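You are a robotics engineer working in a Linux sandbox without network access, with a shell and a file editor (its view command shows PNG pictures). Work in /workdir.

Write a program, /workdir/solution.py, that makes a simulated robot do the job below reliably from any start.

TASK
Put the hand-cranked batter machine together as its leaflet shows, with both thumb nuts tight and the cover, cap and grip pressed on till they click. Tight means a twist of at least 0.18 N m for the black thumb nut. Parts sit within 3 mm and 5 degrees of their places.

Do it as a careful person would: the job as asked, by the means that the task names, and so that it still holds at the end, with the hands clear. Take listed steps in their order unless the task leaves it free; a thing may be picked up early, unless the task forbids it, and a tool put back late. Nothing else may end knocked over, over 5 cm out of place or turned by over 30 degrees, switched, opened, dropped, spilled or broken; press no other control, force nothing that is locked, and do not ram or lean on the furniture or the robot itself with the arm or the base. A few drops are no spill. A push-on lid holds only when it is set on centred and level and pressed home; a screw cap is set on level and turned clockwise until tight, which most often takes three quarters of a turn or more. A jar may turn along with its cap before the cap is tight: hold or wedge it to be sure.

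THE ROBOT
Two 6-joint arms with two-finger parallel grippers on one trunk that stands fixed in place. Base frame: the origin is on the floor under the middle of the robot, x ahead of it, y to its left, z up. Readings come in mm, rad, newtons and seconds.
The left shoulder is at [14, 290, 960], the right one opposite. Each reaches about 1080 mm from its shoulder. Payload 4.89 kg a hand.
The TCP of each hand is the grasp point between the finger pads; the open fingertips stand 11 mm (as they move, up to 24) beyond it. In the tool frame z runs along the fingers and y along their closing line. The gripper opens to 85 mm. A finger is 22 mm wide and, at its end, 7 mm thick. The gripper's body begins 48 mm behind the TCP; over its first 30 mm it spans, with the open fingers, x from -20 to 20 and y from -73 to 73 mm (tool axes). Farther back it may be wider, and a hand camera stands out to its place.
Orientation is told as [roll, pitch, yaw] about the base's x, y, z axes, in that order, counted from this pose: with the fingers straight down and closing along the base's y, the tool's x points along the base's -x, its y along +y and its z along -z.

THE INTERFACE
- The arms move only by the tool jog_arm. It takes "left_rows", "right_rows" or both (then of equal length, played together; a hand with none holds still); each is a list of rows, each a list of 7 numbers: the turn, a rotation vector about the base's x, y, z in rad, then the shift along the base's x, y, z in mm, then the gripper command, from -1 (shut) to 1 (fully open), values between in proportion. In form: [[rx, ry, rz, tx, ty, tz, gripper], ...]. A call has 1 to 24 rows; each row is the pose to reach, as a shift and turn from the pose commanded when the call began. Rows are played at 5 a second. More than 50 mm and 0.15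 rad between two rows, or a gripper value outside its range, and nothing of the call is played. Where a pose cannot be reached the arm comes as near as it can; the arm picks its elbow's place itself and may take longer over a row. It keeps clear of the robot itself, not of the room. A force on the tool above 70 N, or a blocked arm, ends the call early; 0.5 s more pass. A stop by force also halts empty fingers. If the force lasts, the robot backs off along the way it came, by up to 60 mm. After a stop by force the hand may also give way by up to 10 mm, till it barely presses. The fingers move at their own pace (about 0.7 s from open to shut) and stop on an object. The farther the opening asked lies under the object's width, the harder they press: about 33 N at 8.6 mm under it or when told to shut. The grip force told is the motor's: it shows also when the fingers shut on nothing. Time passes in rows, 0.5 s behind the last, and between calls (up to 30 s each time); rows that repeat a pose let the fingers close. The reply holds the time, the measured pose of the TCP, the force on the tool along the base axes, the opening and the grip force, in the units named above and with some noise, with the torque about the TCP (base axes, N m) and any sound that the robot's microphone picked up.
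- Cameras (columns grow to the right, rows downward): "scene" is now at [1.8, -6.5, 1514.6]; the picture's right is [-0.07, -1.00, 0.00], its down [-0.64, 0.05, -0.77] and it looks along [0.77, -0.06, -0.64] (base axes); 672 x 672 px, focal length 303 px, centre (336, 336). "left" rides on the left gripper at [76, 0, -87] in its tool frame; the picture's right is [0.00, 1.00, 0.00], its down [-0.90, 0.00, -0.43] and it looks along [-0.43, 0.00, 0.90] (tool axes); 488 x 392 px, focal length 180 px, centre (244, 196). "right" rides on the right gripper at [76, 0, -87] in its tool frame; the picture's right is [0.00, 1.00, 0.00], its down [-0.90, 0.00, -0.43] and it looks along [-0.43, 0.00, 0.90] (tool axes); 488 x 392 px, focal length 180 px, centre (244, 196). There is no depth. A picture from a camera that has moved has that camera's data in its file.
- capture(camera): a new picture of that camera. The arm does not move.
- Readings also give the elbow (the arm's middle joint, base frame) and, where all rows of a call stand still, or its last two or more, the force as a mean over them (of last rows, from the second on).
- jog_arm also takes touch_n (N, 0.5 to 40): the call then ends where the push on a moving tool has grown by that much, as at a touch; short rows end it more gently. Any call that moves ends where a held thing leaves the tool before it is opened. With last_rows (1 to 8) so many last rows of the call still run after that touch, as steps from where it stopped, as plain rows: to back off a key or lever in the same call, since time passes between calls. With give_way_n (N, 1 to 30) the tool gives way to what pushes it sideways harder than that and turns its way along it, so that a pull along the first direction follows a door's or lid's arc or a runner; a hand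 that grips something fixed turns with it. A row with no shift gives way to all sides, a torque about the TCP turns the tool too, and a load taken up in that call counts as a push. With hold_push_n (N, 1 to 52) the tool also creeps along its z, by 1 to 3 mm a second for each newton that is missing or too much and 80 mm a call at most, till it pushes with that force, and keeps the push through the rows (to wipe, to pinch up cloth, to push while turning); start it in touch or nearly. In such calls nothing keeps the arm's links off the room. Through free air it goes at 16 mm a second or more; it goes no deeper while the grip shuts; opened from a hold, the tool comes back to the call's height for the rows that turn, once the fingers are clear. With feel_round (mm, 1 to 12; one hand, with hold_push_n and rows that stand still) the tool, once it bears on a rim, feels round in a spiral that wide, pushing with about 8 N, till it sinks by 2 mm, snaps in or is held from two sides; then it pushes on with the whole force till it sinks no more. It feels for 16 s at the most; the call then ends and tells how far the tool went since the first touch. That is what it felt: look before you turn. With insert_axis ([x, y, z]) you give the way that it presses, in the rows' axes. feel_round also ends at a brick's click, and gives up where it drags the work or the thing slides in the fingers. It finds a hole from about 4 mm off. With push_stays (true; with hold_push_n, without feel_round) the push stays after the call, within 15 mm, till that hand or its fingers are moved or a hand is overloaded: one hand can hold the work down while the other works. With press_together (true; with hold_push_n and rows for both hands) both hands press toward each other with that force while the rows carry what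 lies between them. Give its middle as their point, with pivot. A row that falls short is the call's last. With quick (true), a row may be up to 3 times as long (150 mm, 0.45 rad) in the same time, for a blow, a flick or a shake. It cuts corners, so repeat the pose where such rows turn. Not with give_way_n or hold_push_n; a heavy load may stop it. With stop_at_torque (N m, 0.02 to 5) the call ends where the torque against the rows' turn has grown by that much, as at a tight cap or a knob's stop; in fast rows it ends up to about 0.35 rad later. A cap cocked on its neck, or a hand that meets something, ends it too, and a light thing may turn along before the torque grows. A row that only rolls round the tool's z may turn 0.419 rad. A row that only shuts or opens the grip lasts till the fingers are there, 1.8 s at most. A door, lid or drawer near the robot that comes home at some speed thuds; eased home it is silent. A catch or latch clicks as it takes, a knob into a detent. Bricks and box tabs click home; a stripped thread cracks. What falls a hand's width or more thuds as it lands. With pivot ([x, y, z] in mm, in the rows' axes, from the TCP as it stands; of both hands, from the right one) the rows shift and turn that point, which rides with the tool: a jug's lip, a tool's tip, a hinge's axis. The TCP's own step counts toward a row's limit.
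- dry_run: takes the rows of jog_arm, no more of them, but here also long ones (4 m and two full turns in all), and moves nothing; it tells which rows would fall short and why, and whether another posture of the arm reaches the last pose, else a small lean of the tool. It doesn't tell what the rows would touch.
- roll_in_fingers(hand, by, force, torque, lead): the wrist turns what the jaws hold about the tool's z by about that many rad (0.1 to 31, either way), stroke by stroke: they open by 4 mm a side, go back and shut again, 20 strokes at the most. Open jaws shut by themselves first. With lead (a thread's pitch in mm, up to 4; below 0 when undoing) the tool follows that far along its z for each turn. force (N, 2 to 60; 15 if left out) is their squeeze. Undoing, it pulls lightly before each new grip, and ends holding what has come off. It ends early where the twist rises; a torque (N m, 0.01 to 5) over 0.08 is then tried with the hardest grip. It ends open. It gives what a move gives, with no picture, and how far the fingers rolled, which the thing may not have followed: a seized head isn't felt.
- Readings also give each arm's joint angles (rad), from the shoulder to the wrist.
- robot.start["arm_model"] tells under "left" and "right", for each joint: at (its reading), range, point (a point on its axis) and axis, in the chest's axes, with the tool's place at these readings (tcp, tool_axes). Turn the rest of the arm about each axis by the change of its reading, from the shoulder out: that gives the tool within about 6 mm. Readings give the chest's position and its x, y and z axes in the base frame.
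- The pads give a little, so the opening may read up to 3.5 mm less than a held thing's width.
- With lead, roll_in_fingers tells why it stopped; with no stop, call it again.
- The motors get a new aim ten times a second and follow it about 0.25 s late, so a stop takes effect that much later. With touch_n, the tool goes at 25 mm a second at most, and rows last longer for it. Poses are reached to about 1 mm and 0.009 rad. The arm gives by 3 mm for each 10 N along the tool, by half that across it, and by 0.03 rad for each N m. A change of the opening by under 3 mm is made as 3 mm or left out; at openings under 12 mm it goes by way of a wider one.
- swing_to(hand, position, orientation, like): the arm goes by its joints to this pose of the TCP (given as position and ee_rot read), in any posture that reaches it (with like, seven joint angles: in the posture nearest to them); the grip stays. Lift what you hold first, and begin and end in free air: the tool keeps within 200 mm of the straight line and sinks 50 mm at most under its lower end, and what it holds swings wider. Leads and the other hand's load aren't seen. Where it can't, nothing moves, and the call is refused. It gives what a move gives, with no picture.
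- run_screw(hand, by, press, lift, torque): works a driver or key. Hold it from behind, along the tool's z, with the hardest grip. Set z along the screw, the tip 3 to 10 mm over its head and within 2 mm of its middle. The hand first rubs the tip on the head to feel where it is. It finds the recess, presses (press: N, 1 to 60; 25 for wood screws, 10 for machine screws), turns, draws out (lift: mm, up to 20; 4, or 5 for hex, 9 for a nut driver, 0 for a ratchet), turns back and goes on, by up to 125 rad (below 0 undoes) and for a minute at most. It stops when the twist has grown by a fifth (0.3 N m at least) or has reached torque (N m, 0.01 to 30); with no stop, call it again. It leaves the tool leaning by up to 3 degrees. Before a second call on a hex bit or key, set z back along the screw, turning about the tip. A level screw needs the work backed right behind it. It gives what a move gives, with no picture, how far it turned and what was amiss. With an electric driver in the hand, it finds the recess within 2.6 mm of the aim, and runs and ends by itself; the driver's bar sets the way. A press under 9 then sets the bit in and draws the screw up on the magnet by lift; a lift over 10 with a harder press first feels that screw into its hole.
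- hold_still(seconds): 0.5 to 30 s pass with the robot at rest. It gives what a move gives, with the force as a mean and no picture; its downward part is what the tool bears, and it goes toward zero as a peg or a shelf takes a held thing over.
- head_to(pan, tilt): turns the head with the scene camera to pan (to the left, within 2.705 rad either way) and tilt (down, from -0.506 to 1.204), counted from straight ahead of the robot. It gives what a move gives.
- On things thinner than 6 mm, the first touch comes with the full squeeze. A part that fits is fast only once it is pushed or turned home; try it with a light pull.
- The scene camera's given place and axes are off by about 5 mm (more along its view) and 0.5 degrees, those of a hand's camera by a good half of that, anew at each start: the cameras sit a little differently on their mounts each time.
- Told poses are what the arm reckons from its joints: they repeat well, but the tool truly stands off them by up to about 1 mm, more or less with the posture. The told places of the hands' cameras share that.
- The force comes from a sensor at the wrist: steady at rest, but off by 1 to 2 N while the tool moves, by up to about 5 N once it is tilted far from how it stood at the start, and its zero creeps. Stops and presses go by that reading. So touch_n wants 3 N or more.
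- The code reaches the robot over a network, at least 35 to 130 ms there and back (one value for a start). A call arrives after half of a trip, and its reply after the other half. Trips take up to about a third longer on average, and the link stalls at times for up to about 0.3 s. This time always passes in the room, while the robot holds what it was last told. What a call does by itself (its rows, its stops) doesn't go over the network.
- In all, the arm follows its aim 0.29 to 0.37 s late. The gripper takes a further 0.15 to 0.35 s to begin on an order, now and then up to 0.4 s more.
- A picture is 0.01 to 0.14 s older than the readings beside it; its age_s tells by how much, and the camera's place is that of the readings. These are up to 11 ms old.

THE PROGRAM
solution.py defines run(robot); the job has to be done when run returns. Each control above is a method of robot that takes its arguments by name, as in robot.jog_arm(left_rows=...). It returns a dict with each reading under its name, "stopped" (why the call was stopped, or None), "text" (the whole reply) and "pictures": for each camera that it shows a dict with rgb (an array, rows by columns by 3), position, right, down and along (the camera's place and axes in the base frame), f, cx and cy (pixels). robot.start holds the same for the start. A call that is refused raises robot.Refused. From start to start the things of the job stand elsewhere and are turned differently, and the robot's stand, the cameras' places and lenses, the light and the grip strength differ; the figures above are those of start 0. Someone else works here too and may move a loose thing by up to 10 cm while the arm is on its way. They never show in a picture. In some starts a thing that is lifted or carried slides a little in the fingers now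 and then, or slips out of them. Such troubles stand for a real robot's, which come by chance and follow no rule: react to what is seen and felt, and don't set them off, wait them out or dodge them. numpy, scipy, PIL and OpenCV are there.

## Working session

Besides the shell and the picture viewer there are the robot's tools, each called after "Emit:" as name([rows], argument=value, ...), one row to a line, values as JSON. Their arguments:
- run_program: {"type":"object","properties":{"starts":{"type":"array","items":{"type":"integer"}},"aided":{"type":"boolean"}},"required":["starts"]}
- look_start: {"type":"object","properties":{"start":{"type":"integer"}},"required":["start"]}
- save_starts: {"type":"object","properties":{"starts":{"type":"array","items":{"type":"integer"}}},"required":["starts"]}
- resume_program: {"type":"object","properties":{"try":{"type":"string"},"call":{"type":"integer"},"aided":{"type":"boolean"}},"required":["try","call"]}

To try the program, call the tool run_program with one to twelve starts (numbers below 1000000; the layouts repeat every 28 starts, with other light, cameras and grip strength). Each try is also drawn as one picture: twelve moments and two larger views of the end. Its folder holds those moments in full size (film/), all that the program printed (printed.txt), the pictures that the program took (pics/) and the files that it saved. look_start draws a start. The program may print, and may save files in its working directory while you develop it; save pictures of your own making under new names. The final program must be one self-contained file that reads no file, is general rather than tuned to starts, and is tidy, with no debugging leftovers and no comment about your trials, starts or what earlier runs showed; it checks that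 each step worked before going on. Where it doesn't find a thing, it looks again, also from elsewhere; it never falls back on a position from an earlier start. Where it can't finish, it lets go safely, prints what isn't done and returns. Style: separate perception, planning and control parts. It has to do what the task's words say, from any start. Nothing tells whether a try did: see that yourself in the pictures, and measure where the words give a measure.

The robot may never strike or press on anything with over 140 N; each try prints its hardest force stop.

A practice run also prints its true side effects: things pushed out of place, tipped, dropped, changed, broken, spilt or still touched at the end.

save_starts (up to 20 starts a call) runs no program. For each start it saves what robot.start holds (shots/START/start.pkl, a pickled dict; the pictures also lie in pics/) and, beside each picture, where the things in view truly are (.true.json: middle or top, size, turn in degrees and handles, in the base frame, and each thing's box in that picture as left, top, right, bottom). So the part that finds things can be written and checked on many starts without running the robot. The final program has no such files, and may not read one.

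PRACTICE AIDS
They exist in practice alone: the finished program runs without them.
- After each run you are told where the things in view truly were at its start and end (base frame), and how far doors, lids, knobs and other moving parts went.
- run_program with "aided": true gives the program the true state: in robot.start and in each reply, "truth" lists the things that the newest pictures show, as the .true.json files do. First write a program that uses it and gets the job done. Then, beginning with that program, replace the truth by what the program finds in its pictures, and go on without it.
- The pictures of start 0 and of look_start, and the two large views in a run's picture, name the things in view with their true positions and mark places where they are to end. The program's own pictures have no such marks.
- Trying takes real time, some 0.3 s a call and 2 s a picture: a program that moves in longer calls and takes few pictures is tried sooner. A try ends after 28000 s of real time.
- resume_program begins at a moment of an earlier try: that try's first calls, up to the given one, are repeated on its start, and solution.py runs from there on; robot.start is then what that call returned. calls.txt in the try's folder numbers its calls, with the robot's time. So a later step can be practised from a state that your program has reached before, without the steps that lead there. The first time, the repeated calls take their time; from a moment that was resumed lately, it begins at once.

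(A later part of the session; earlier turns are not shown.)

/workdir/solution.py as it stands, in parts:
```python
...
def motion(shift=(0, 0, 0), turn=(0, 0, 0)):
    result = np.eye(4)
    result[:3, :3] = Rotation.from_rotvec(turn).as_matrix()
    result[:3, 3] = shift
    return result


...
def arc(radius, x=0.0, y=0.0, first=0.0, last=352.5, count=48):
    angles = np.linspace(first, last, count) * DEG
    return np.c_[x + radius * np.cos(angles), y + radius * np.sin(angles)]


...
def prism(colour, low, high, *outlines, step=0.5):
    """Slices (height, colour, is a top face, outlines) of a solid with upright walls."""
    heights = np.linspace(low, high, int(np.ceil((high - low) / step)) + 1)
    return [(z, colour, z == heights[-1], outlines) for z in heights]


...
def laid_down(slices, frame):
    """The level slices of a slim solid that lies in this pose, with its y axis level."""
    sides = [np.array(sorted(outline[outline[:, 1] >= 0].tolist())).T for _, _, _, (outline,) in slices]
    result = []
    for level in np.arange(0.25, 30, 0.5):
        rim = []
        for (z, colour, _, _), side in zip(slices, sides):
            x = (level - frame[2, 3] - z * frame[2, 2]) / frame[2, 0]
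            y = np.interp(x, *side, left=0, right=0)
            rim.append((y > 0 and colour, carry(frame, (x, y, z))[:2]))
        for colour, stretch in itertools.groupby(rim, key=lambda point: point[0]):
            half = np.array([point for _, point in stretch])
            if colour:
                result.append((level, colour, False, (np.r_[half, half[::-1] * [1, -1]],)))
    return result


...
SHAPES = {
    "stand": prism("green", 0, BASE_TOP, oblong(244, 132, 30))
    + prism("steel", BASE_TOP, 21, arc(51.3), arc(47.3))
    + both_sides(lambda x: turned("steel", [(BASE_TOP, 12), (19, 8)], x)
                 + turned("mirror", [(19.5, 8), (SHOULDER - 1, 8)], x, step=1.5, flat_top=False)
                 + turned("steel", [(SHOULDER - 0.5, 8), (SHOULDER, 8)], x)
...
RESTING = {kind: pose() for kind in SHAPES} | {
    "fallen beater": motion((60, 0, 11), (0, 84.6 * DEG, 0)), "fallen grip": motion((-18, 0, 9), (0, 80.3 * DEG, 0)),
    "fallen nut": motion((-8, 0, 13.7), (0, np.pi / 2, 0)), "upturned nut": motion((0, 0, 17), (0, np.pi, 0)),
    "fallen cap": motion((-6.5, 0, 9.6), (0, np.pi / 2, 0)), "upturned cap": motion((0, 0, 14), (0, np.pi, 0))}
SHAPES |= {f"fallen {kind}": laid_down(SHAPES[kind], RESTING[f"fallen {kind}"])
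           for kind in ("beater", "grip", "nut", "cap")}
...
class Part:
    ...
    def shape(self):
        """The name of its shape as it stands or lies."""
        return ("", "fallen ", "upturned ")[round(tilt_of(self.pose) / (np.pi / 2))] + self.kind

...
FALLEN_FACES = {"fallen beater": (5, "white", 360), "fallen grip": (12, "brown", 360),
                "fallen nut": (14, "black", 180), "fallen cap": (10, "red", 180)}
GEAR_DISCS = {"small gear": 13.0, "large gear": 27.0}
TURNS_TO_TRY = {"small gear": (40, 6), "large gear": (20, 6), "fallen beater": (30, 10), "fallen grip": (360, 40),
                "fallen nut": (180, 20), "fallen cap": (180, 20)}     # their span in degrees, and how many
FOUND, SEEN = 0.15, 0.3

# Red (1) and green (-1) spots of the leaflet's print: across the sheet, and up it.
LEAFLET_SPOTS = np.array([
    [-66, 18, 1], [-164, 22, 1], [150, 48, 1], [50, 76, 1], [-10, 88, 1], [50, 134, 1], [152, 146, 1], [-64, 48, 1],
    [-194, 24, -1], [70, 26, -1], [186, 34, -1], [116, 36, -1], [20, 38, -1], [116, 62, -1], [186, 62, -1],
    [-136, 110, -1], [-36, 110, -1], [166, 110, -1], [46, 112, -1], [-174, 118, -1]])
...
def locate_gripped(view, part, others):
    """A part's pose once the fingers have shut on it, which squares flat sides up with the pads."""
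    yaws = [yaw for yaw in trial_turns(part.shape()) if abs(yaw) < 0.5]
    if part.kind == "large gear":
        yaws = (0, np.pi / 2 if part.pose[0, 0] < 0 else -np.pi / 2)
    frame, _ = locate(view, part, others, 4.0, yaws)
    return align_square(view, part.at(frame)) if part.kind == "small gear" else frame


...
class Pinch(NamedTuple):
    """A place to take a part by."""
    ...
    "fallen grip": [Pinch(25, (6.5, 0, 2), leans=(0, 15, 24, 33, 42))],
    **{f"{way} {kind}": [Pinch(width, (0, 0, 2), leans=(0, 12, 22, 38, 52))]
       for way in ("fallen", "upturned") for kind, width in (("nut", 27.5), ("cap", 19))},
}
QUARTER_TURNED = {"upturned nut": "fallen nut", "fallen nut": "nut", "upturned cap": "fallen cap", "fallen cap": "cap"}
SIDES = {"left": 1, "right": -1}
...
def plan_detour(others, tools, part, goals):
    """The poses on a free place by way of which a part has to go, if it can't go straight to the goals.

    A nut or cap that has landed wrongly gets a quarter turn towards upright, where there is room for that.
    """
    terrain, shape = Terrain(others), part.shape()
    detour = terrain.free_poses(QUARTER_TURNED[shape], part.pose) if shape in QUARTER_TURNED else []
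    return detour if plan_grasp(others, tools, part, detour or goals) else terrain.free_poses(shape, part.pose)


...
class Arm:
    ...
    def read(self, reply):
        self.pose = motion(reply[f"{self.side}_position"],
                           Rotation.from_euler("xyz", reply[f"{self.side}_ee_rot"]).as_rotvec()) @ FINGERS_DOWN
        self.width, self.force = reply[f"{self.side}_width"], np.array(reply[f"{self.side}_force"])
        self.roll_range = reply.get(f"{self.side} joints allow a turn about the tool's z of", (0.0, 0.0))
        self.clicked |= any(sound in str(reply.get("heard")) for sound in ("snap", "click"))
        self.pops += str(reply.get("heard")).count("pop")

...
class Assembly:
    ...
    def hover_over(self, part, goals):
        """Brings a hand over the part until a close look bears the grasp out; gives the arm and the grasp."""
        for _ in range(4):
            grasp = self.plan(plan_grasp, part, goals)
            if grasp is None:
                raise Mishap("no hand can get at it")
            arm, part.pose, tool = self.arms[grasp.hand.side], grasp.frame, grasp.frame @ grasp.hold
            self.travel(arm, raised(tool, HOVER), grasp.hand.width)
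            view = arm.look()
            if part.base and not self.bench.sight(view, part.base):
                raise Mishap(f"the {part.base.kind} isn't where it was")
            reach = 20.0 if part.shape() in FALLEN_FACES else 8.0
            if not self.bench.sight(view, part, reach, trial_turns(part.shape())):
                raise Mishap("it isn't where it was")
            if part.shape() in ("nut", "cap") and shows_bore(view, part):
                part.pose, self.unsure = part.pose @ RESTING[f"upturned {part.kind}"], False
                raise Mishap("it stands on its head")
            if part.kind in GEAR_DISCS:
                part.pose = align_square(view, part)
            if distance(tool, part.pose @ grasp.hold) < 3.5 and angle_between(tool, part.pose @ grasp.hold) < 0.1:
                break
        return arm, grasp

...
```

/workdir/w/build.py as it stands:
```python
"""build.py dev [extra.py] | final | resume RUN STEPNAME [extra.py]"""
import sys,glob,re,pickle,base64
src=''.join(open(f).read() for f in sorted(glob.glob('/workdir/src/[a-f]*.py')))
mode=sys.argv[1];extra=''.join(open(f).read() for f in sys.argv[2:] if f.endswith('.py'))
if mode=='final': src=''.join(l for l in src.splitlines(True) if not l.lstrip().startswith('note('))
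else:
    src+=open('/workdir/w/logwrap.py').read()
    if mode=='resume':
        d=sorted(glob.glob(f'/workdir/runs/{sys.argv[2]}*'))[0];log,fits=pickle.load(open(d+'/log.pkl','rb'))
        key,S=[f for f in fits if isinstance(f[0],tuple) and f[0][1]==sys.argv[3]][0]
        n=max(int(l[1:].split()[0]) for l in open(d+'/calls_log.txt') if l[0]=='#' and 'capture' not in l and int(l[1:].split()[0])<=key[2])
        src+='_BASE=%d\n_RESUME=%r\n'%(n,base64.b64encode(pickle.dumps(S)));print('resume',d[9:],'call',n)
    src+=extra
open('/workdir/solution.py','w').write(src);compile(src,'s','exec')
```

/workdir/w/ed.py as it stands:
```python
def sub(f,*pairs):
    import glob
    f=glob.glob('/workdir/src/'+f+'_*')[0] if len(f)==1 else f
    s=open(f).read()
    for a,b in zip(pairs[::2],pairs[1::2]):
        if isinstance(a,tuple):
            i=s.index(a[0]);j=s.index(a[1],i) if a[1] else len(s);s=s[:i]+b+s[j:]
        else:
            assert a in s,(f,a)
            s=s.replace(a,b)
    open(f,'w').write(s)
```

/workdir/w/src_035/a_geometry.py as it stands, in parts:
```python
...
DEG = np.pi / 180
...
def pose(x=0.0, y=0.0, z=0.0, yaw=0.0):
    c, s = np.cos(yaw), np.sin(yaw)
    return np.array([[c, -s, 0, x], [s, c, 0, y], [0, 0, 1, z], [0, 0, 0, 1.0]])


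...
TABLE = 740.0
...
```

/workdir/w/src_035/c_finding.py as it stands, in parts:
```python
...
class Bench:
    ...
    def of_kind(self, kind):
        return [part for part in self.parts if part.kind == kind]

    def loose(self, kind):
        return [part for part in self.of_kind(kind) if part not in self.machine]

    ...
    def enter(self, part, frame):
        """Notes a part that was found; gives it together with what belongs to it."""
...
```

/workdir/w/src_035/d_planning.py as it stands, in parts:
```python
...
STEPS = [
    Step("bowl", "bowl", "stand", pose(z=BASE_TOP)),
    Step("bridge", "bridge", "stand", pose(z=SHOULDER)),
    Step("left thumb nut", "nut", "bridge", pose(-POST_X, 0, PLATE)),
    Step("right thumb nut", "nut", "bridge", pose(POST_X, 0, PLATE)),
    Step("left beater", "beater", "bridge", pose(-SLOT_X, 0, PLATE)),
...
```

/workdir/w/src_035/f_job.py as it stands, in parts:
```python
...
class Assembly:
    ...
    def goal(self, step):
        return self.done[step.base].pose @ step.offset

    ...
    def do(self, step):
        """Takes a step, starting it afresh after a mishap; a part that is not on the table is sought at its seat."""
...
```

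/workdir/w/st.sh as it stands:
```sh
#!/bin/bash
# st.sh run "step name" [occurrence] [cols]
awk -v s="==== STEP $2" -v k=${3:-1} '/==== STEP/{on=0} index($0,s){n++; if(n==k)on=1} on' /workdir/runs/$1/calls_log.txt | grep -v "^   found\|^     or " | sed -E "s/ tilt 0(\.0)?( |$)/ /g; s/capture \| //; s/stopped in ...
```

Emit:
run_program(starts=[207,208,209,210,211,212,213,214,215,216,217,221])

```text
start 207: the program ran to its end; ended at 788 s after 348 calls; force stops 0; side effects: none; picture: runs/035_start207/film.png
truly, at the start (base frame, mm): batter machine stand middle [782.0, -22.0, 813.0], turned -89.0 degrees; enamel batter bowl middle [699.0, 274.0, 786.0], turned -77.0 degrees; gear bridge middle [926.0, 110.0, 762.0], turned -82.0 degrees; paddle beater middle [922.0, -321.0, 809.0], turned -62.0 degrees; small gear middle [634.0, -210.0, 746.0], turned -87.0 degrees; paddle beater middle [960.0, -392.0, 809.0], turned -62.0 degrees; small gear middle [742.0, -185.0, 746.0], turned -84.0 degrees; large gear middle [654.0, -319.0, 764.0], turned -120.0 degrees; crank arm middle [659.0, 68.0, 755.0], turned -111.0 degrees; black thumb nut middle [652.0, -9.0, 748.0], turned -121.0 degrees; black thumb nut middle [667.0, -69.0, 748.0], turned -97.0 degrees; gear cover middle [760.0, -334.0, 754.0], turned -85.0 degrees; red hub cap middle [913.0, -122.0, 747.0], turned -110.0 degrees; wooden crank grip middle [684.0, -215.0, 758.0], turned -114.0 degrees
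truly, at the end (base frame, mm): batter machine stand middle [782.0, -22.0, 813.0], turned -89.0 degrees; enamel batter bowl middle [782.0, -23.0, 802.0], turned -122.0 degrees; gear bridge middle [781.0, -22.0, 874.0], turned -89.0 degrees; paddle beater middle [781.0, 19.0, 839.0], turned -89.0 degrees; small gear middle [782.0, -62.0, 883.0], turned -89.0 degrees; paddle beater middle [782.0, -62.0, 839.0], turned -89.0 degrees; small gear middle [782.0, 19.0, 883.0], turned 91.0 degrees; large gear middle [782.0, -22.0, 899.0], turned -90.0 degrees; crank arm middle [782.0, -49.0, 918.0], turned -90.0 degrees; black thumb nut middle [781.0, 82.0, 882.0], turned -105.0 degrees; black thumb nut middle [783.0, -126.0, 882.0], turned -125.0 degrees; gear cover middle [781.0, -22.0, 888.0], turned -89.0 degrees; red hub cap middle [782.0, -23.0, 922.0], turned -170.0 degrees; wooden crank grip middle [782.0, -78.0, 930.0], turned -114.0 degrees
The batter machine is together.

start 208: the program ran to its end; ended at 763 s after 343 calls; force stops 0; side effects: none; picture: runs/035_start208/film.png
truly, at the start (base frame, mm): batter machine stand middle [760.0, 12.0, 813.0], turned -88.0 degrees; enamel batter bowl middle [713.0, 273.0, 786.0], turned -109.0 degrees; gear bridge middle [905.0, 159.0, 762.0], turned -101.0 degrees; paddle beater middle [922.0, -293.0, 809.0], turned -86.0 degrees; small gear middle [629.0, -199.0, 746.0], turned -82.0 degrees; paddle beater middle [928.0, -374.0, 809.0], turned -86.0 degrees; small gear middle [704.0, -179.0, 746.0], turned -59.0 degrees; large gear middle [650.0, -283.0, 764.0], turned -102.0 degrees; crank arm middle [642.0, 101.0, 755.0], turned -85.0 degrees; black thumb nut middle [652.0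, 24.0, 748.0], turned -100.0 degrees; black thumb nut middle [762.0, -155.0, 748.0], turned -89.0 degrees; gear cover middle [801.0, -364.0, 754.0], turned -73.0 degrees; red hub cap middle [882.0, -225.0, 747.0], turned -118.0 degrees; wooden crank grip middle [746.0, -235.0, 758.0], turned -64.0 degrees; beater holder middle [925.0, -333.0, 792.0], turned -86.0 degrees; samovar urn middle [786.0, -695.0, 796.0], turned -90.0 degrees
truly, at the end (base frame, mm): batter machine stand middle [760.0, 12.0, 813.0], turned -88.0 degrees; enamel batter bowl middle [760.0, 11.0, 802.0], turned -135.0 degrees; gear bridge middle [760.0, 11.0, 874.0], turned -88.0 degrees; paddle beater middle [759.0, 51.0, 839.0], turned -89.0 degrees; small gear middle [762.0, -30.0, 883.0], turned -89.0 degrees; paddle beater middle [761.0, -30.0, 839.0], turned -89.0 degrees; small gear middle [759.0, 51.0, 883.0], turned 92.0 degrees; large gear middle [760.0, 11.0, 899.0], turned -88.0 degrees; crank arm middle [760.0, -16.0, 918.0], turned -88.0 degrees; black thumb nut middle [757.0, 116.0, 882.0], turned -110.0 degrees; black thumb nut middle [763.0, -92.0, 882.0], turned -127.0 degrees; gear cover middle [760.0, 11.0, 888.0], turned -89.0 degrees; red hub cap middle [760.0, 10.0, 922.0], turned -41.0 degrees; wooden crank grip middle [761.0, -45.0, 930.0], turned -77.0 degrees
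The batter machine is together.

start 209: the program ran to its end; ended at 777 s after 342 calls; force stops 0; side effects: none; picture: runs/035_start209/film.png
truly, at the start (base frame, mm): batter machine stand middle [757.0, -2.0, 813.0], turned -91.0 degrees; enamel batter bowl middle [705.0, 251.0, 786.0], turned -95.0 degrees; gear bridge middle [918.0, 135.0, 762.0], turned -83.0 degrees; paddle beater middle [905.0, -229.0, 809.0], turned -71.0 degrees; small gear middle [611.0, -206.0, 746.0], turned -90.0 degrees; paddle beater middle [930.0, -306.0, 809.0], turned -71.0 degrees; small gear middle [771.0, -164.0, 746.0], turned -101.0 degrees; large gear middle [667.0, -287.0, 764.0], turned -92.0 degrees; crank arm middle [603.0, 11.0, 755.0], turned -89.0 degrees; black thumb nut middle [654.0, 97.0, 748.0], turned -105.0 degrees; black thumb nut middle [715.0, -173.0, 748.0], turned -88.0 degrees; gear cover middle [795.0, -318.0, 754.0], turned -89.0 degrees; red hub cap middle [879.0, -105.0, 747.0], turned -100.0 degrees; wooden crank grip middle [658.0, -123.0, 758.0], turned -88.0 degrees; beater holder middle [917.0, -268.0, 792.0], turned -71.0 degrees
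truly, at the end (base frame, mm): batter machine stand middle [757.0, -2.0, 813.0], turned -91.0 degrees; enamel batter bowl middle [757.0, -3.0, 802.0], turned -128.0 degrees; gear bridge middle [757.0, -2.0, 874.0], turned -91.0 degrees; paddle beater middle [757.0, 39.0, 839.0], turned -90.0 degrees; small gear middle [757.0, -42.0, 883.0], turned -91.0 degrees; paddle beater middle [757.0, -42.0, 839.0], turned -91.0 degrees; small gear middle [757.0, 40.0, 883.0], turned 89.0 degrees; large gear middle [757.0, -2.0, 899.0], turned -92.0 degrees; crank arm middle [756.0, -29.0, 918.0], turned -92.0 degrees; black thumb nut middle [759.0, 102.0, 882.0], turned -137.0 degrees; black thumb nut middle [755.0, -106.0, 882.0], turned -89.0 degrees; gear cover middle [757.0, -2.0, 888.0], turned -91.0 degrees; red hub cap middle [757.0, -3.0, 922.0], turned -147.0 degrees; wooden crank grip middle [755.0, -58.0, 930.0], turned -89.0 degrees
The batter machine is together.

start 210: the program ran to its end; ended at 931 s after 391 calls; force stops 0; side effects: none; picture: runs/035_start210/film.png
truly, at the start (base frame, mm): batter machine stand middle [765.0, -41.0, 813.0], turned -95.0 degrees; enamel batter bowl middle [694.0, 276.0, 786.0], turned -87.0 degrees; gear bridge middle [893.0, 223.0, 762.0], turned -94.0 degrees; paddle beater middle [941.0, -339.0, 809.0], turned -121.0 degrees; small gear middle [647.0, -186.0, 746.0], turned -96.0 degrees; paddle beater middle [899.0, -409.0, 809.0], turned -121.0 degrees; small gear middle [709.0, -221.0, 746.0], turned -89.0 degrees; large gear middle [683.0, -313.0, 764.0], turned -101.0 degrees; crank arm middle [649.0, 96.0, 755.0], turned -88.0 degrees; black thumb nut middle [639.0, 2.0,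 748.0], turned -99.0 degrees; black thumb nut middle [623.0, -70.0, 748.0], turned -73.0 degrees; gear cover middle [779.0, -376.0, 754.0], turned -98.0 degrees; red hub cap middle [876.0, -234.0, 747.0], turned -72.0 degrees; wooden crank grip middle [652.0, -130.0, 758.0], turned -83.0 degrees
truly, at the end (base frame, mm): batter machine stand middle [765.0, -41.0, 813.0], turned -95.0 degrees; enamel batter bowl middle [764.0, -41.0, 802.0], turned -150.0 degrees; gear bridge middle [766.0, -41.0, 874.0], turned -95.0 degrees; paddle beater middle [769.0, -1.0, 839.0], turned -94.0 degrees; small gear middle [769.0, 0.0, 883.0], turned 86.0 degrees; paddle beater middle [763.0, -82.0, 839.0], turned -95.0 degrees; small gear middle [763.0, -82.0, 883.0], turned -94.0 degrees; large gear middle [766.0, -42.0, 899.0], turned -96.0 degrees; crank arm middle [763.0, -68.0, 918.0], turned -95.0 degrees; black thumb nut middle [774.0, 62.0, 882.0], turned -89.0 degrees; black thumb nut middle [756.0, -145.0, 882.0], turned -48.0 degrees; gear cover middle [766.0, -41.0, 888.0], turned -96.0 degrees; red hub cap middle [765.0, -42.0, 922.0], turned -48.0 degrees; wooden crank grip middle [760.0, -97.0, 930.0], turned -73.0 degrees
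bowl: it slipped out of the fingers
crank: it slipped out of the fingers
The batter machine is together.

start 211: the program ran to its end; ended at 777 s after 340 calls; force stops 0; side effects: none; picture: runs/035_start211/film.png
truly, at the start (base frame, mm): batter machine stand middle [806.0, -49.0, 813.0], turned -93.0 degrees; enamel batter bowl middle [701.0, 259.0, 786.0], turned -102.0 degrees; gear bridge middle [883.0, 249.0, 762.0], turned -77.0 degrees; paddle beater middle [883.0, -261.0, 809.0], turned -70.0 degrees; small gear middle [623.0, -244.0, 746.0], turned -69.0 degrees; paddle beater middle [910.0, -338.0, 809.0], turned -70.0 degrees; small gear middle [707.0, -253.0, 746.0], turned -86.0 degrees; large gear middle [642.0, -312.0, 764.0], turned -91.0 degrees; crank arm middle [633.0, 107.0, 755.0], turned -94.0 degrees; black thumb nut middle [654.0, 25.0, 748.0], turned -98.0 degrees; black thumb nut middle [698.0, -21.0, 748.0], turned -90.0 degrees; gear cover middle [775.0, -330.0, 754.0], turned -90.0 degrees; red hub cap middle [694.0, -131.0, 747.0], turned -82.0 degrees; wooden crank grip middle [635.0, -188.0, 758.0], turned -124.0 degrees; beater holder middle [896.0, -300.0, 792.0], turned -70.0 degrees; drying rest middle [883.0, 249.0, 746.0], turned -77.0 degrees
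truly, at the end (base frame, mm): batter machine stand middle [806.0, -49.0, 813.0], turned -93.0 degrees; enamel batter bowl middle [805.0, -49.0, 802.0], turned -180.0 degrees; gear bridge middle [806.0, -49.0, 874.0], turned -93.0 degrees; paddle beater middle [809.0, -9.0, 839.0], turned -93.0 degrees; small gear middle [804.0, -90.0, 883.0], turned -94.0 degrees; paddle beater middle [804.0, -90.0, 839.0], turned -93.0 degrees; small gear middle [809.0, -9.0, 883.0], turned 86.0 degrees; large gear middle [806.0, -50.0, 899.0], turned -93.0 degrees; crank arm middle [804.0, -76.0, 918.0], turned -93.0 degrees; black thumb nut middle [799.0, -152.0, 882.0], turned -62.0 degrees; black thumb nut middle [812.0, 55.0, 882.0], turned -107.0 degrees; gear cover middle [806.0, -49.0, 888.0], turned -93.0 degrees; red hub cap middle [806.0, -50.0, 922.0], turned -70.0 degrees; wooden crank grip middle [802.0, -105.0, 930.0], turned -128.0 degrees
The batter machine is together.

start 212: the program ran to its end; ended at 880 s after 382 calls; force stops 0; side effects: none; picture: runs/035_start212/film.png
truly, at the start (base frame, mm): batter machine stand middle [758.0, -9.0, 813.0], turned -85.0 degrees; enamel batter bowl middle [705.0, 244.0, 786.0], turned -79.0 degrees; gear bridge middle [912.0, 182.0, 762.0], turned -100.0 degrees; paddle beater middle [885.0, -338.0, 809.0], turned -95.0 degrees; small gear middle [628.0, -210.0, 746.0], turned -66.0 degrees; paddle beater middle [878.0, -419.0, 809.0], turned -95.0 degrees; small gear middle [691.0, -169.0, 746.0], turned -91.0 degrees; large gear middle [685.0, -324.0, 764.0], turned -69.0 degrees; crank arm middle [612.0, 77.0, 755.0], turned -100.0 degrees; black thumb nut middle [649.0, -9.0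, 748.0], turned -97.0 degrees; black thumb nut middle [746.0, -185.0, 748.0], turned -56.0 degrees; gear cover middle [778.0, -344.0, 754.0], turned -90.0 degrees; red hub cap middle [887.0, -173.0, 747.0], turned -98.0 degrees; wooden crank grip middle [732.0, -239.0, 758.0], turned -74.0 degrees; beater holder middle [881.0, -378.0, 792.0], turned -95.0 degrees
truly, at the end (base frame, mm): batter machine stand middle [758.0, -9.0, 813.0], turned -85.0 degrees; enamel batter bowl middle [758.0, -8.0, 802.0], turned -103.0 degrees; gear bridge middle [758.0, -9.0, 874.0], turned -85.0 degrees; paddle beater middle [754.0, 31.0, 839.0], turned -85.0 degrees; small gear middle [762.0, -50.0, 883.0], turned -84.0 degrees; paddle beater middle [762.0, -49.0, 839.0], turned -85.0 degrees; small gear middle [754.0, 32.0, 883.0], turned 96.0 degrees; large gear middle [758.0, -9.0, 899.0], turned -85.0 degrees; crank arm middle [761.0, -35.0, 918.0], turned -85.0 degrees; black thumb nut middle [748.0, 95.0, 882.0], turned -73.0 degrees; black thumb nut middle [767.0, -112.0, 882.0], turned -80.0 degrees; gear cover middle [758.0, -9.0, 888.0], turned -85.0 degrees; red hub cap middle [758.0, -9.0, 922.0], turned -78.0 degrees; wooden crank grip middle [763.0, -64.0, 930.0], turned -75.0 degrees; beater holder middle [881.0, -378.0, 792.0], turned -95.0 degrees
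crank: it slipped out of the fingers
The batter machine is together.

start 213: the program ran to its end; ended at 871 s after 372 calls; force stops 0; side effects: none; picture: runs/035_start213/film.png
truly, at the start (base frame, mm): batter machine stand middle [744.0, -46.0, 813.0], turned -88.0 degrees; enamel batter bowl middle [717.0, 241.0, 786.0], turned -97.0 degrees; gear bridge middle [898.0, 267.0, 762.0], turned -71.0 degrees; paddle beater middle [892.0, -345.0, 809.0], turned -55.0 degrees; small gear middle [631.0, -194.0, 746.0], turned -97.0 degrees; paddle beater middle [938.0, -411.0, 809.0], turned -55.0 degrees; small gear middle [861.0, -194.0, 746.0], turned -84.0 degrees; large gear middle [665.0, -309.0, 764.0], turned -104.0 degrees; crank arm middle [617.0, 77.0, 755.0], turned -92.0 degrees; black thumb nut middle [636.0, -5.0, 748.0], turned -93.0 degrees; black thumb nut middle [631.0, -55.0, 748.0], turned -79.0 degrees; gear cover middle [770.0, -336.0, 754.0], turned -100.0 degrees; red hub cap middle [858.0, -137.0, 747.0], turned -121.0 degrees; wooden crank grip middle [621.0, -122.0, 758.0], turned -79.0 degrees; beater holder middle [915.0, -378.0, 792.0], turned -55.0 degrees; samovar urn middle [786.0, -695.0, 796.0], turned -90.0 degrees
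truly, at the end (base frame, mm): batter machine stand middle [744.0, -46.0, 813.0], turned -88.0 degrees; enamel batter bowl middle [746.0, -46.0, 802.0], turned -128.0 degrees; gear bridge middle [745.0, -46.0, 874.0], turned -88.0 degrees; paddle beater middle [744.0, -6.0, 839.0], turned -88.0 degrees; small gear middle [744.0, -5.0, 883.0], turned 92.0 degrees; paddle beater middle [746.0, -86.0, 839.0], turned -89.0 degrees; small gear middle [745.0, -87.0, 883.0], turned -90.0 degrees; large gear middle [745.0, -46.0, 899.0], turned -88.0 degrees; crank arm middle [746.0, -73.0, 918.0], turned -88.0 degrees; black thumb nut middle [741.0, 58.0, 882.0], turned -71.0 degrees; black thumb nut middle [748.0, -149.0, 882.0], turned -90.0 degrees; gear cover middle [745.0, -46.0, 888.0], turned -88.0 degrees; red hub cap middle [745.0, -47.0, 922.0], turned 165.0 degrees; wooden crank grip middle [747.0, -102.0, 930.0], turned -61.0 degrees
right beater: it slipped out of the fingers
The batter machine is together.

start 214: the program ran to its end; ended at 825 s after 368 calls; force stops 0; side effects: none; picture: runs/035_start214/film.png
truly, at the start (base frame, mm): batter machine stand middle [760.0, -31.0, 813.0], turned -93.0 degrees; enamel batter bowl middle [722.0, 261.0, 786.0], turned -80.0 degrees; gear bridge middle [882.0, 241.0, 762.0], turned -84.0 degrees; paddle beater middle [946.0, -297.0, 809.0], turned -96.0 degrees; small gear middle [640.0, -201.0, 746.0], turned -75.0 degrees; paddle beater middle [938.0, -377.0, 809.0], turned -96.0 degrees; small gear middle [704.0, -189.0, 746.0], turned -87.0 degrees; large gear middle [655.0, -299.0, 764.0], turned -79.0 degrees; crank arm middle [638.0, 93.0, 755.0], turned -91.0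 degrees; black thumb nut middle [639.0, 3.0, 748.0], turned -97.0 degrees; black thumb nut middle [625.0, -64.0, 748.0], turned -112.0 degrees; gear cover middle [781.0, -315.0, 754.0], turned -121.0 degrees; wooden crank grip middle [647.0, -145.0, 758.0], turned -108.0 degrees; beater holder middle [942.0, -337.0, 792.0], turned -96.0 degrees; drying rest middle [882.0, 241.0, 746.0], turned -84.0 degrees
truly, at the end (base frame, mm): batter machine stand middle [760.0, -31.0, 813.0], turned -93.0 degrees; enamel batter bowl middle [760.0, -32.0, 802.0], turned -127.0 degrees; gear bridge middle [761.0, -32.0, 874.0], turned -93.0 degrees; paddle beater middle [763.0, 9.0, 839.0], turned -93.0 degrees; small gear middle [759.0, -72.0, 883.0], turned -93.0 degrees; paddle beater middle [759.0, -71.0, 839.0], turned -93.0 degrees; small gear middle [763.0, 9.0, 883.0], turned 87.0 degrees; large gear middle [760.0, -32.0, 899.0], turned -93.0 degrees; crank arm middle [759.0, -58.0, 918.0], turned -93.0 degrees; black thumb nut middle [766.0, 73.0, 882.0], turned -95.0 degrees; black thumb nut middle [755.0, -135.0, 882.0], turned -83.0 degrees; gear cover middle [761.0, -32.0, 888.0], turned -93.0 degrees; red hub cap middle [760.0, -32.0, 922.0], turned -73.0 degrees; wooden crank grip middle [757.0, -87.0, 930.0], turned -111.0 degrees
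left beater: it slipped out of the fingers
The batter machine is together.

start 215: the program ran to its end; ended at 1248 s after 394 calls; force stops 0; side effects: none; picture: runs/035_start215/film.png
truly, at the start (base frame, mm): batter machine stand middle [769.0, -47.0, 813.0], turned -88.0 degrees; enamel batter bowl middle [688.0, 264.0, 786.0], turned -90.0 degrees; gear bridge middle [896.0, 234.0, 762.0], turned -97.0 degrees; paddle beater middle [886.0, -288.0, 809.0], turned -84.0 degrees; small gear middle [621.0, -197.0, 746.0], turned -112.0 degrees; paddle beater middle [894.0, -368.0, 809.0], turned -84.0 degrees; small gear middle [713.0, -222.0, 746.0], turned -93.0 degrees; large gear middle [638.0, -282.0, 764.0], turned -82.0 degrees; crank arm middle [659.0, 81.0, 755.0], turned -85.0 degrees; black thumb nut middle [627.0, -6.0, 748.0], turned -85.0 degrees; black thumb nut middle [625.0, -77.0, 748.0], turned -84.0 degrees; gear cover middle [733.0, -332.0, 754.0], turned -96.0 degrees; red hub cap middle [919.0, -192.0, 747.0], turned -61.0 degrees; wooden crank grip middle [662.0, -137.0, 758.0], turned -69.0 degrees; drying rest middle [896.0, 234.0, 746.0], turned -97.0 degrees; beater holder middle [890.0, -328.0, 792.0], turned -84.0 degrees
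truly, at the end (base frame, mm): batter machine stand middle [769.0, -47.0, 813.0], turned -88.0 degrees; enamel batter bowl middle [769.0, -48.0, 802.0], turned -148.0 degrees; gear bridge middle [769.0, -48.0, 874.0], turned -88.0 degrees; paddle beater middle [767.0, -7.0, 839.0], turned -88.0 degrees; small gear middle [621.0, -197.0, 746.0], turned -112.0 degrees; paddle beater middle [770.0, -88.0, 839.0], turned -88.0 degrees; small gear middle [720.0, -201.0, 756.0], turned -92.0 degrees; large gear middle [638.0, -282.0, 764.0], turned -82.0 degrees; crank arm middle [659.0, 81.0, 755.0], turned -85.0 degrees; black thumb nut middle [766.0, 57.0, 882.0], turned -143.0 degrees; black thumb nut middle [773.0, -151.0, 882.0], turned -79.0 degrees; gear cover middle [733.0, -332.0, 754.0], turned -96.0 degrees; red hub cap middle [919.0, -192.0, 747.0], turned -61.0 degrees; wooden crank grip middle [662.0, -137.0, 758.0], turned -69.0 degrees; beater holder middle [890.0, -328.0, 792.0], turned -84.0 degrees
left thumb nut: it isn't where it was
left small gear: it slipped out of the fingers
left small gear: it isn't where it was
left small gear: it isn't where it was
left small gear: it isn't where it was
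left small gear: it isn't where it was
left small gear: it isn't where it was
Stopped: the left small gear failed 6 times
Not done: left small gear, right small gear, large gear, cover, crank, cap, grip

start 216: the program ran to its end; ended at 796 s after 349 calls; force stops 0; side effects: none; picture: runs/035_start216/film.png
truly, at the start (base frame, mm): batter machine stand middle [772.0, -39.0, 813.0], turned -101.0 degrees; enamel batter bowl middle [706.0, 267.0, 786.0], turned -85.0 degrees; gear bridge middle [912.0, 278.0, 762.0], turned -83.0 degrees; paddle beater middle [892.0, -321.0, 809.0], turned -77.0 degrees; small gear middle [613.0, -175.0, 746.0], turned -86.0 degrees; paddle beater middle [911.0, -400.0, 809.0], turned -77.0 degrees; small gear middle [730.0, -219.0, 746.0], turned -90.0 degrees; large gear middle [682.0, -287.0, 764.0], turned -98.0 degrees; crank arm middle [621.0, 89.0, 755.0], turned -80.0 degrees; black thumb nut middle [636.0, 15.0, 748.0], turned -99.0 degrees; black thumb nut middle [625.0, -78.0, 748.0], turned -80.0 degrees; gear cover middle [769.0, -345.0, 754.0], turned -89.0 degrees; red hub cap middle [919.0, -80.0, 747.0], turned -91.0 degrees; wooden crank grip middle [627.0, -128.0, 758.0], turned -89.0 degrees; drying rest middle [912.0, 278.0, 746.0], turned -83.0 degrees; beater holder middle [901.0, -360.0, 792.0], turned -77.0 degrees
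truly, at the end (base frame, mm): batter machine stand middle [772.0, -39.0, 813.0], turned -101.0 degrees; enamel batter bowl middle [772.0, -40.0, 802.0], turned -139.0 degrees; gear bridge middle [772.0, -40.0, 874.0], turned -101.0 degrees; paddle beater middle [780.0, 0.0, 839.0], turned -101.0 degrees; small gear middle [765.0, -80.0, 883.0], turned -101.0 degrees; paddle beater middle [765.0, -80.0, 839.0], turned -101.0 degrees; small gear middle [780.0, 0.0, 883.0], turned 79.0 degrees; large gear middle [772.0, -40.0, 899.0], turned -101.0 degrees; crank arm middle [767.0, -66.0, 918.0], turned -101.0 degrees; black thumb nut middle [792.0, 63.0, 882.0], turned -65.0 degrees; black thumb nut middle [752.0, -141.0, 882.0], turned -164.0 degrees; gear cover middle [772.0, -40.0, 888.0], turned -101.0 degrees; red hub cap middle [772.0, -41.0, 922.0], turned -162.0 degrees; wooden crank grip middle [762.0, -95.0, 930.0], turned -85.0 degrees
The batter machine is together.

start 217: the program ran to its end; ended at 763 s after 342 calls; force stops 0; side effects: none; picture: runs/035_start217/film.png
truly, at the start (base frame, mm): batter machine stand middle [758.0, -26.0, 813.0], turned -86.0 degrees; enamel batter bowl middle [694.0, 258.0, 786.0], turned -85.0 degrees; gear bridge middle [866.0, 255.0, 762.0], turned -91.0 degrees; paddle beater middle [895.0, -250.0, 809.0], turned -74.0 degrees; small gear middle [668.0, -199.0, 746.0], turned -67.0 degrees; paddle beater middle [917.0, -328.0, 809.0], turned -74.0 degrees; small gear middle [731.0, -218.0, 746.0], turned -73.0 degrees; large gear middle [679.0, -290.0, 764.0], turned -91.0 degrees; crank arm middle [625.0, 116.0, 755.0], turned -74.0 degrees; black thumb nut middle [625.0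, -8.0, 748.0], turned -87.0 degrees; black thumb nut middle [624.0, -64.0, 748.0], turned -89.0 degrees; gear cover middle [791.0, -335.0, 754.0], turned -92.0 degrees; red hub cap middle [778.0, -235.0, 747.0], turned -81.0 degrees; wooden crank grip middle [618.0, -108.0, 758.0], turned -82.0 degrees; drying rest middle [866.0, 255.0, 746.0], turned -91.0 degrees; beater holder middle [906.0, -289.0, 792.0], turned -74.0 degrees
truly, at the end (base frame, mm): batter machine stand middle [758.0, -26.0, 813.0], turned -86.0 degrees; enamel batter bowl middle [757.0, -26.0, 802.0], turned -124.0 degrees; gear bridge middle [759.0, -25.0, 874.0], turned -86.0 degrees; paddle beater middle [755.0, 15.0, 839.0], turned -86.0 degrees; small gear middle [755.0, 16.0, 883.0], turned 94.0 degrees; paddle beater middle [761.0, -65.0, 839.0], turned -86.0 degrees; small gear middle [761.0, -66.0, 883.0], turned -86.0 degrees; large gear middle [758.0, -26.0, 899.0], turned -86.0 degrees; crank arm middle [759.0, -52.0, 918.0], turned -87.0 degrees; black thumb nut middle [751.0, 78.0, 882.0], turned -52.0 degrees; black thumb nut middle [766.0, -129.0, 882.0], turned -144.0 degrees; gear cover middle [759.0, -25.0, 888.0], turned -86.0 degrees; red hub cap middle [758.0, -26.0, 922.0], turned -109.0 degrees; wooden crank grip middle [761.0, -81.0, 930.0], turned -93.0 degrees
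The batter machine is together.

start 221: the program ran to its end; ended at 847 s after 375 calls; force stops 0; side effects: none; picture: runs/035_start221/film.png
truly, at the start (base frame, mm): batter machine stand middle [750.0, -15.0, 813.0], turned -94.0 degrees; enamel batter bowl middle [720.0, 243.0, 786.0], turned -113.0 degrees; gear bridge middle [897.0, 223.0, 762.0], turned -92.0 degrees; paddle beater middle [959.0, -353.0, 809.0], turned -103.0 degrees; small gear middle [643.0, -222.0, 746.0], turned -68.0 degrees; paddle beater middle [941.0, -432.0, 809.0], turned -103.0 degrees; small gear middle [749.0, -220.0, 746.0], turned -103.0 degrees; large gear middle [662.0, -309.0, 764.0], turned -83.0 degrees; crank arm middle [606.0, 78.0, 755.0], turned -90.0 degrees; black thumb nut middle [627.0, -3.0, 748.0], turned -100.0 degrees; black thumb nut middle [645.0, -83.0, 748.0], turned -88.0 degrees; gear cover middle [756.0, -349.0, 754.0], turned -88.0 degrees; wooden crank grip middle [631.0, -133.0, 758.0], turned -99.0 degrees; samovar urn middle [786.0, -695.0, 796.0], turned -90.0 degrees; vent ring middle [670.0, -770.0, 752.0], turned -90.0 degrees; beater holder middle [950.0, -392.0, 792.0], turned -103.0 degrees
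truly, at the end (base frame, mm): batter machine stand middle [750.0, -15.0, 813.0], turned -94.0 degrees; enamel batter bowl middle [750.0, -16.0, 802.0], turned -148.0 degrees; gear bridge middle [751.0, -15.0, 874.0], turned -94.0 degrees; paddle beater middle [754.0, 26.0, 839.0], turned -94.0 degrees; small gear middle [748.0, -56.0, 883.0], turned -94.0 degrees; paddle beater middle [748.0, -56.0, 839.0], turned -94.0 degrees; small gear middle [754.0, 26.0, 883.0], turned 85.0 degrees; large gear middle [751.0, -16.0, 899.0], turned -95.0 degrees; crank arm middle [749.0, -42.0, 918.0], turned -95.0 degrees; black thumb nut middle [758.0, 88.0, 882.0], turned -104.0 degrees; black thumb nut middle [743.0, -119.0, 882.0], turned -121.0 degrees; gear cover middle [751.0, -15.0, 888.0], turned -94.0 degrees; red hub cap middle [751.0, -16.0, 922.0], turned -107.0 degrees; wooden crank grip middle [747.0, -71.0, 930.0], turned -103.0 degrees
large gear: the fingers didn't close on it as they should
The batter machine is together.
```

```bash
cd /workdir; cp solution.py w/solution_035.py; ls runs/035_start215/pics | grep png | tail -12; python - <<'EOF'
import glob,cv2,numpy as np
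f=sorted(glob.glob('/workdir/runs/035_start215/pics/*.png'))
ims=[cv2.imread(x) for x in (f[-5],f[-1])]
cv2.imwrite('/workdir/w/v215.png',cv2.resize(np.hstack(ims),None,fx=1.5,fy=1.5,interpolation=cv2.INTER_CUBIC))
EOF
```

```text
410_right.png
415_left.png
417_left.png
420_right.png
423_right.png
426_left.png
428_left.png
431_right.png
433_right.png
436_left.png
438_left.png
443_left.png
```

View /workdir/w/v215.png

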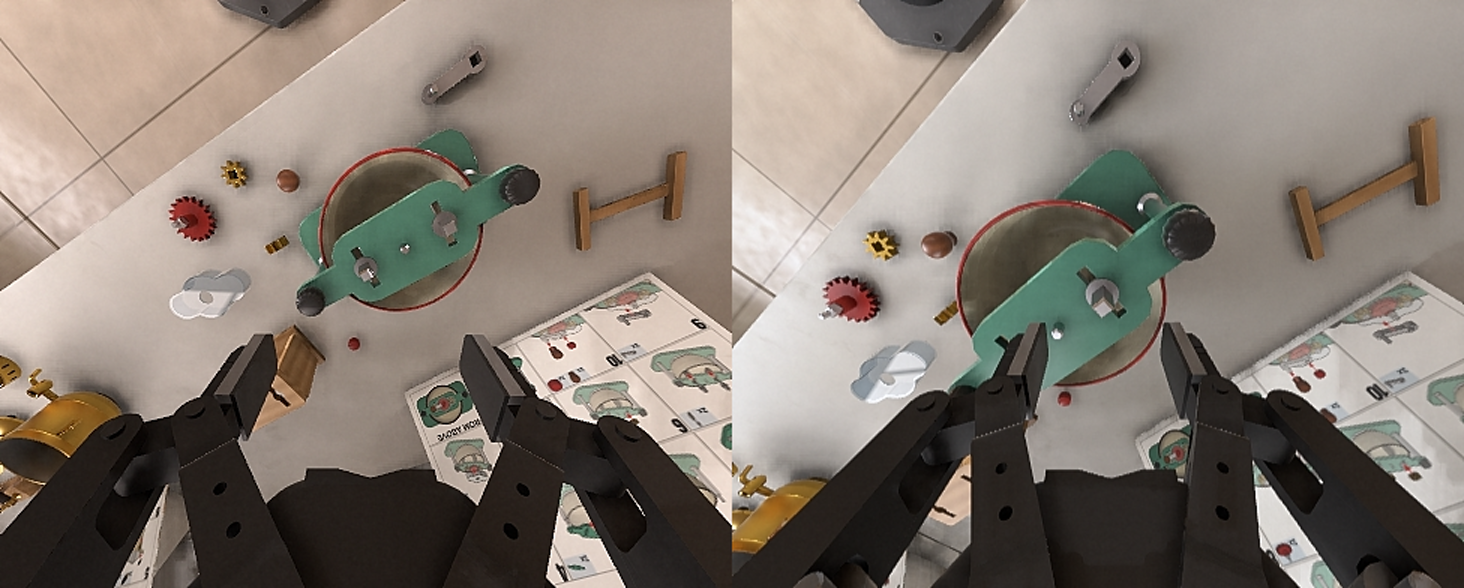

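```bash
cd /workdir && python - <<'EOF'
exec(open('w/ed.py').read())
sub('a',
'np.arange(0.25, 30, 0.5)','np.arange(0.25, 31, 0.5)',
'''"upturned cap": motion((0, 0, 14), (0, np.pi, 0))}
''','''"upturned cap": motion((0, 0, 14), (0, np.pi, 0)),
    "fallen small gear": motion((-6, 0, 15.3), (0, np.pi / 2, 0))}
SHAPES["fallen small gear"] = laid_down(prism("gold", 0, 12, arc(15.3)), RESTING["fallen small gear"])
''')
sub('c',
'''"fallen cap": (10, "red", 180)}''','''"fallen cap": (10, "red", 180),
                "fallen small gear": (15, "gold", 180)}''',
('TURNS_TO_TRY =','FOUND, SEEN'),'',
'''FOUND, SEEN = 0.15, 0.3
''','''FOUND, SEEN = 0.15, 0.3

# For shapes whose yaw is spotted only roughly: the span of the turns to try in degrees, and how many.
TURNS_TO_TRY = {"small gear": (40, 6), "large gear": (20, 6), "fallen beater": (30, 10), "fallen grip": (360, 40),
                "fallen nut": (180, 20), "fallen cap": (180, 20), "fallen small gear": (60, 10)}
''',
'''if part.kind == "small gear" else frame''','''if part.shape() == "small gear" else frame''')
sub('d',
'''    **{f"{way} {kind}"''','''    "fallen small gear": [Pinch(31, (0, 0, 3), leans=(0, 12, 22, 38, 52))],
    **{f"{way} {kind}"''',
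''' "fallen cap": "cap"}''',''' "fallen cap": "cap",
                  "fallen small gear": "small gear"}''',
'A nut or cap that has landed wrongly','A small part that has landed wrongly')
sub('f','if part.kind in GEAR_DISCS:','if part.shape() in GEAR_DISCS:')
EOF
python w/build.py final; awk 'length>120{print FILENAME": "FNR": "length}' solution.py
ls runs/035_start215/pics | grep png | tr '\n' ' ' | cut -c1-1100; echo; grep -n capture runs/035_start215/calls.txt | awk '{print $1}' | cut -d: -f2 | tr '\n' ' '; cat runs/035_start215/pics/443_left.json; sed -n 185,215p runs/035_start215/calls.txt | tr '\n' ';'
```

```text
000_left.png 000_right.png 000_scene.png 004_right.png 006_right.png 010_left.png 013_left.png 018_left.png 023_left.png 027_left.png 032_left.png 035_left.png 040_left.png 045_left.png 050_left.png 055_left.png 058_left.png 063_left.png 067_right.png 070_right.png 076_left.png 078_left.png 083_left.png 088_left.png 091_left.png 138_left.png 143_right.png 148_right.png 151_right.png 191_right.png 195_right.png 199_right.png 203_right.png 209_right.png 212_right.png 217_right.png 221_right.png 224_right.png 231_right.png 234_right.png 238_right.png 240_right.png 245_right.png 252_right.png 254_right.png 259_left.png 262_left.png 265_right.png 267_right.png 271_left.png 273_left.png 277_right.png 279_right.png 282_left.png 284_left.png 289_left.png 292_right.png 294_right.png 299_left.png 301_left.png 305_right.png 307_right.png 310_left.png 312_left.png 316_right.png 318_right.png 321_left.png 323_left.png 328_left.png 331_right.png 333_right.png 338_left.png 340_left.png 344_right.png 346_right.png 349_left.png 351_left.png 354_right.png 357_right.png 360_left.png 362_left.png 366_le

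3 5 8 10 14 18 21 25 28 32 36 39 43 46 50 53 55 60 62 66 70 73 112 117 121 124 159 163 167 170 176 179 183 187 190 196 199 203 205 209 216 218 223 225 228 230 233 235 238 240 243 245 249 252 254 259 261 264 266 269 271 274 276 279 281 285 288 290 295 297 300 302 305 307 310 312 315 317 321 324 326 331 333 336 338 341 343 346 348 351 353 357 360 362 367 369 372 374 377 379 382 384 387 389 393 {"position": [704.6, 41.1, 1034.5], "right": [0.6149, 0.7886, 0.0036], "down": [0.7114, -0.5566, 0.429], "along": [0.3403, -0.2612, -0.9033], "f": 180.0, "cx": 244.0, "cy": 196.0, "age_s": 0.034}185 502.4 s jog_arm;186 503.9 s jog_arm;187 503.9 s capture;188 509.1 s jog_arm;189 514.8 s jog_arm;190 514.9 s capture;191 516.7 s jog_arm;192 517.8 s jog_arm;193 523.3 s jog_arm;194 528.8 s jog_arm;195 531.2 s jog_arm;196 531.3 s capture;197 533.3 s jog_arm;198 534.8 s jog_arm;199 534.9 s capture;200 539.7 s jog_arm;201 541.2 s jog_arm;202 543.5 s jog_arm;203 543.6 s capture;204 548.9 s jog_arm;205 549.0 s capture;206 550.2 s jog_arm;207 552.5 s jog_arm;208 554.0 s jog_arm;209 554.1 s capture;210 555.5 s jog_arm;211 559.4 s jog_arm;212 560.9 s jog_arm;213 562.7 s jog_arm;214 564.4 s jog_arm;215 567.1 s jog_arm;
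```

```bash
cd /workdir && cat > w/probe_215.py <<'EOF'

_RESUME = b'x'
def _resumed(self):
    B = self.bench
    stand = B.machine[0]; stand.pose = pose(769, -47.5, TABLE, -88 * DEG)
    B.enter(B.of_kind('holder')[0], pose(890, -328, TABLE, -84 * DEG))
    B.enter(B.of_kind('bridge')[0], pose(896, 234, TABLE + 12, -97 * DEG))
    for step in STEPS[:6]:
        part = B.loose(step.kind)[0]
        part.pose, part.base, part.handled = self.goal(step), self.done[step.base], True
        B.machine.append(part); self.done[step.name] = part
    a, b = B.of_kind('small gear')
    a.pose, a.handled, b.pose = pose(713, -222, TABLE), True, pose(621, -197, TABLE)
    self.unsure = True
    for step in STEPS[6:]:
        self.do(step)
EOF
python w/build.py dev w/probe_215.py
```

```text
(no output)
```

Emit:
resume_program(try="035_start215", call=212)

```text
start 215: the program ran to its end; ended at 795 s after 60 calls; force stops 0; side effects: none; picture: runs/036_start215/film.png
truly, at the start (base frame, mm): batter machine stand middle [769.0, -47.0, 813.0], turned -88.0 degrees; enamel batter bowl middle [688.0, 264.0, 786.0], turned -90.0 degrees; gear bridge middle [896.0, 234.0, 762.0], turned -97.0 degrees; paddle beater middle [886.0, -288.0, 809.0], turned -84.0 degrees; small gear middle [621.0, -197.0, 746.0], turned -112.0 degrees; paddle beater middle [894.0, -368.0, 809.0], turned -84.0 degrees; small gear middle [713.0, -222.0, 746.0], turned -93.0 degrees; large gear middle [638.0, -282.0, 764.0], turned -82.0 degrees; crank arm middle [659.0, 81.0, 755.0], turned -85.0 degrees; black thumb nut middle [627.0, -6.0, 748.0], turned -85.0 degrees; black thumb nut middle [625.0, -77.0, 748.0], turned -84.0 degrees; gear cover middle [733.0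, -332.0, 754.0], turned -96.0 degrees; red hub cap middle [919.0, -192.0, 747.0], turned -61.0 degrees; wooden crank grip middle [662.0, -137.0, 758.0], turned -69.0 degrees; drying rest middle [896.0, 234.0, 746.0], turned -97.0 degrees; beater holder middle [890.0, -328.0, 792.0], turned -84.0 degrees
truly, at the end (base frame, mm): batter machine stand middle [769.0, -47.0, 813.0], turned -88.0 degrees; enamel batter bowl middle [769.0, -48.0, 802.0], turned -148.0 degrees; gear bridge middle [769.0, -48.0, 874.0], turned -88.0 degrees; paddle beater middle [767.0, -7.0, 839.0], turned -88.0 degrees; small gear middle [621.0, -197.0, 746.0], turned -112.0 degrees; paddle beater middle [770.0, -88.0, 839.0], turned -88.0 degrees; small gear middle [720.0, -201.0, 756.0], turned -92.0 degrees; large gear middle [638.0, -282.0, 764.0], turned -82.0 degrees; crank arm middle [659.0, 81.0, 755.0], turned -85.0 degrees; black thumb nut middle [766.0, 57.0, 882.0], turned -143.0 degrees; black thumb nut middle [773.0, -151.0, 882.0], turned -79.0 degrees; gear cover middle [733.0, -332.0, 754.0], turned -96.0 degrees; red hub cap middle [919.0, -192.0, 747.0], turned -61.0 degrees; wooden crank grip middle [662.0, -137.0, 758.0], turned -69.0 degrees; beater holder middle [890.0, -328.0, 792.0], turned -84.0 degrees
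left small gear: no hand can get at it
left small gear: no hand can get at it
left small gear: no hand can get at it
left small gear: no hand can get at it
left small gear: no hand can get at it
left small gear: no hand can get at it
Stopped: the left small gear failed 6 times
Not done: left small gear, right small gear, large gear, cover, crank, cap, grip
```

```bash
cd /workdir && grep "found small\|found propped" runs/036_start215/calls_log.txt | head -6 | cut -c1-220; bash w/st.sh 036_start215 "left small gear" 1 150 | grep -v "^#[0-9]* capture" | sed -n '12,62p'
```

```text
   found small gear | small  620.6 -196.1 740.0 yaw 8.6 tilt 0.0 0.39 0.78
   found small gear | fallen 718.1 -200.3 740.0 yaw -2.1 tilt 0.0 0.57 0.85
   found small gear | small  620.1 -196.0 740.0 yaw 8.0 tilt 0.0 0.40 0.76
   found small gear | fallen 718.0 -200.4 740.0 yaw -0.7 tilt 0.0 0.58 0.91
   found small gear | small  619.6 -196.1 740.0 yaw 7.9 tilt 0.0 0.42 0.78
   found small gear | fallen 718.1 -200.0 740.0 yaw -0.8 tilt 0.0 0.56 0.90
```

```bash
cd /workdir && python - <<'EOF'
exec(open('w/ed.py').read())
sub('d','''[Pinch(31, (0, 0, 3), leans=(0, 12, 22, 38, 52))],''','''[Pinch(31, (0, 0, 3), leans=(0, 22, 38, 52)), Pinch(12, (0, 0, 12), (90,), (0, 15, 30))],''')
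EOF
python w/build.py dev w/probe_215.py
```

```text
(no output)
```

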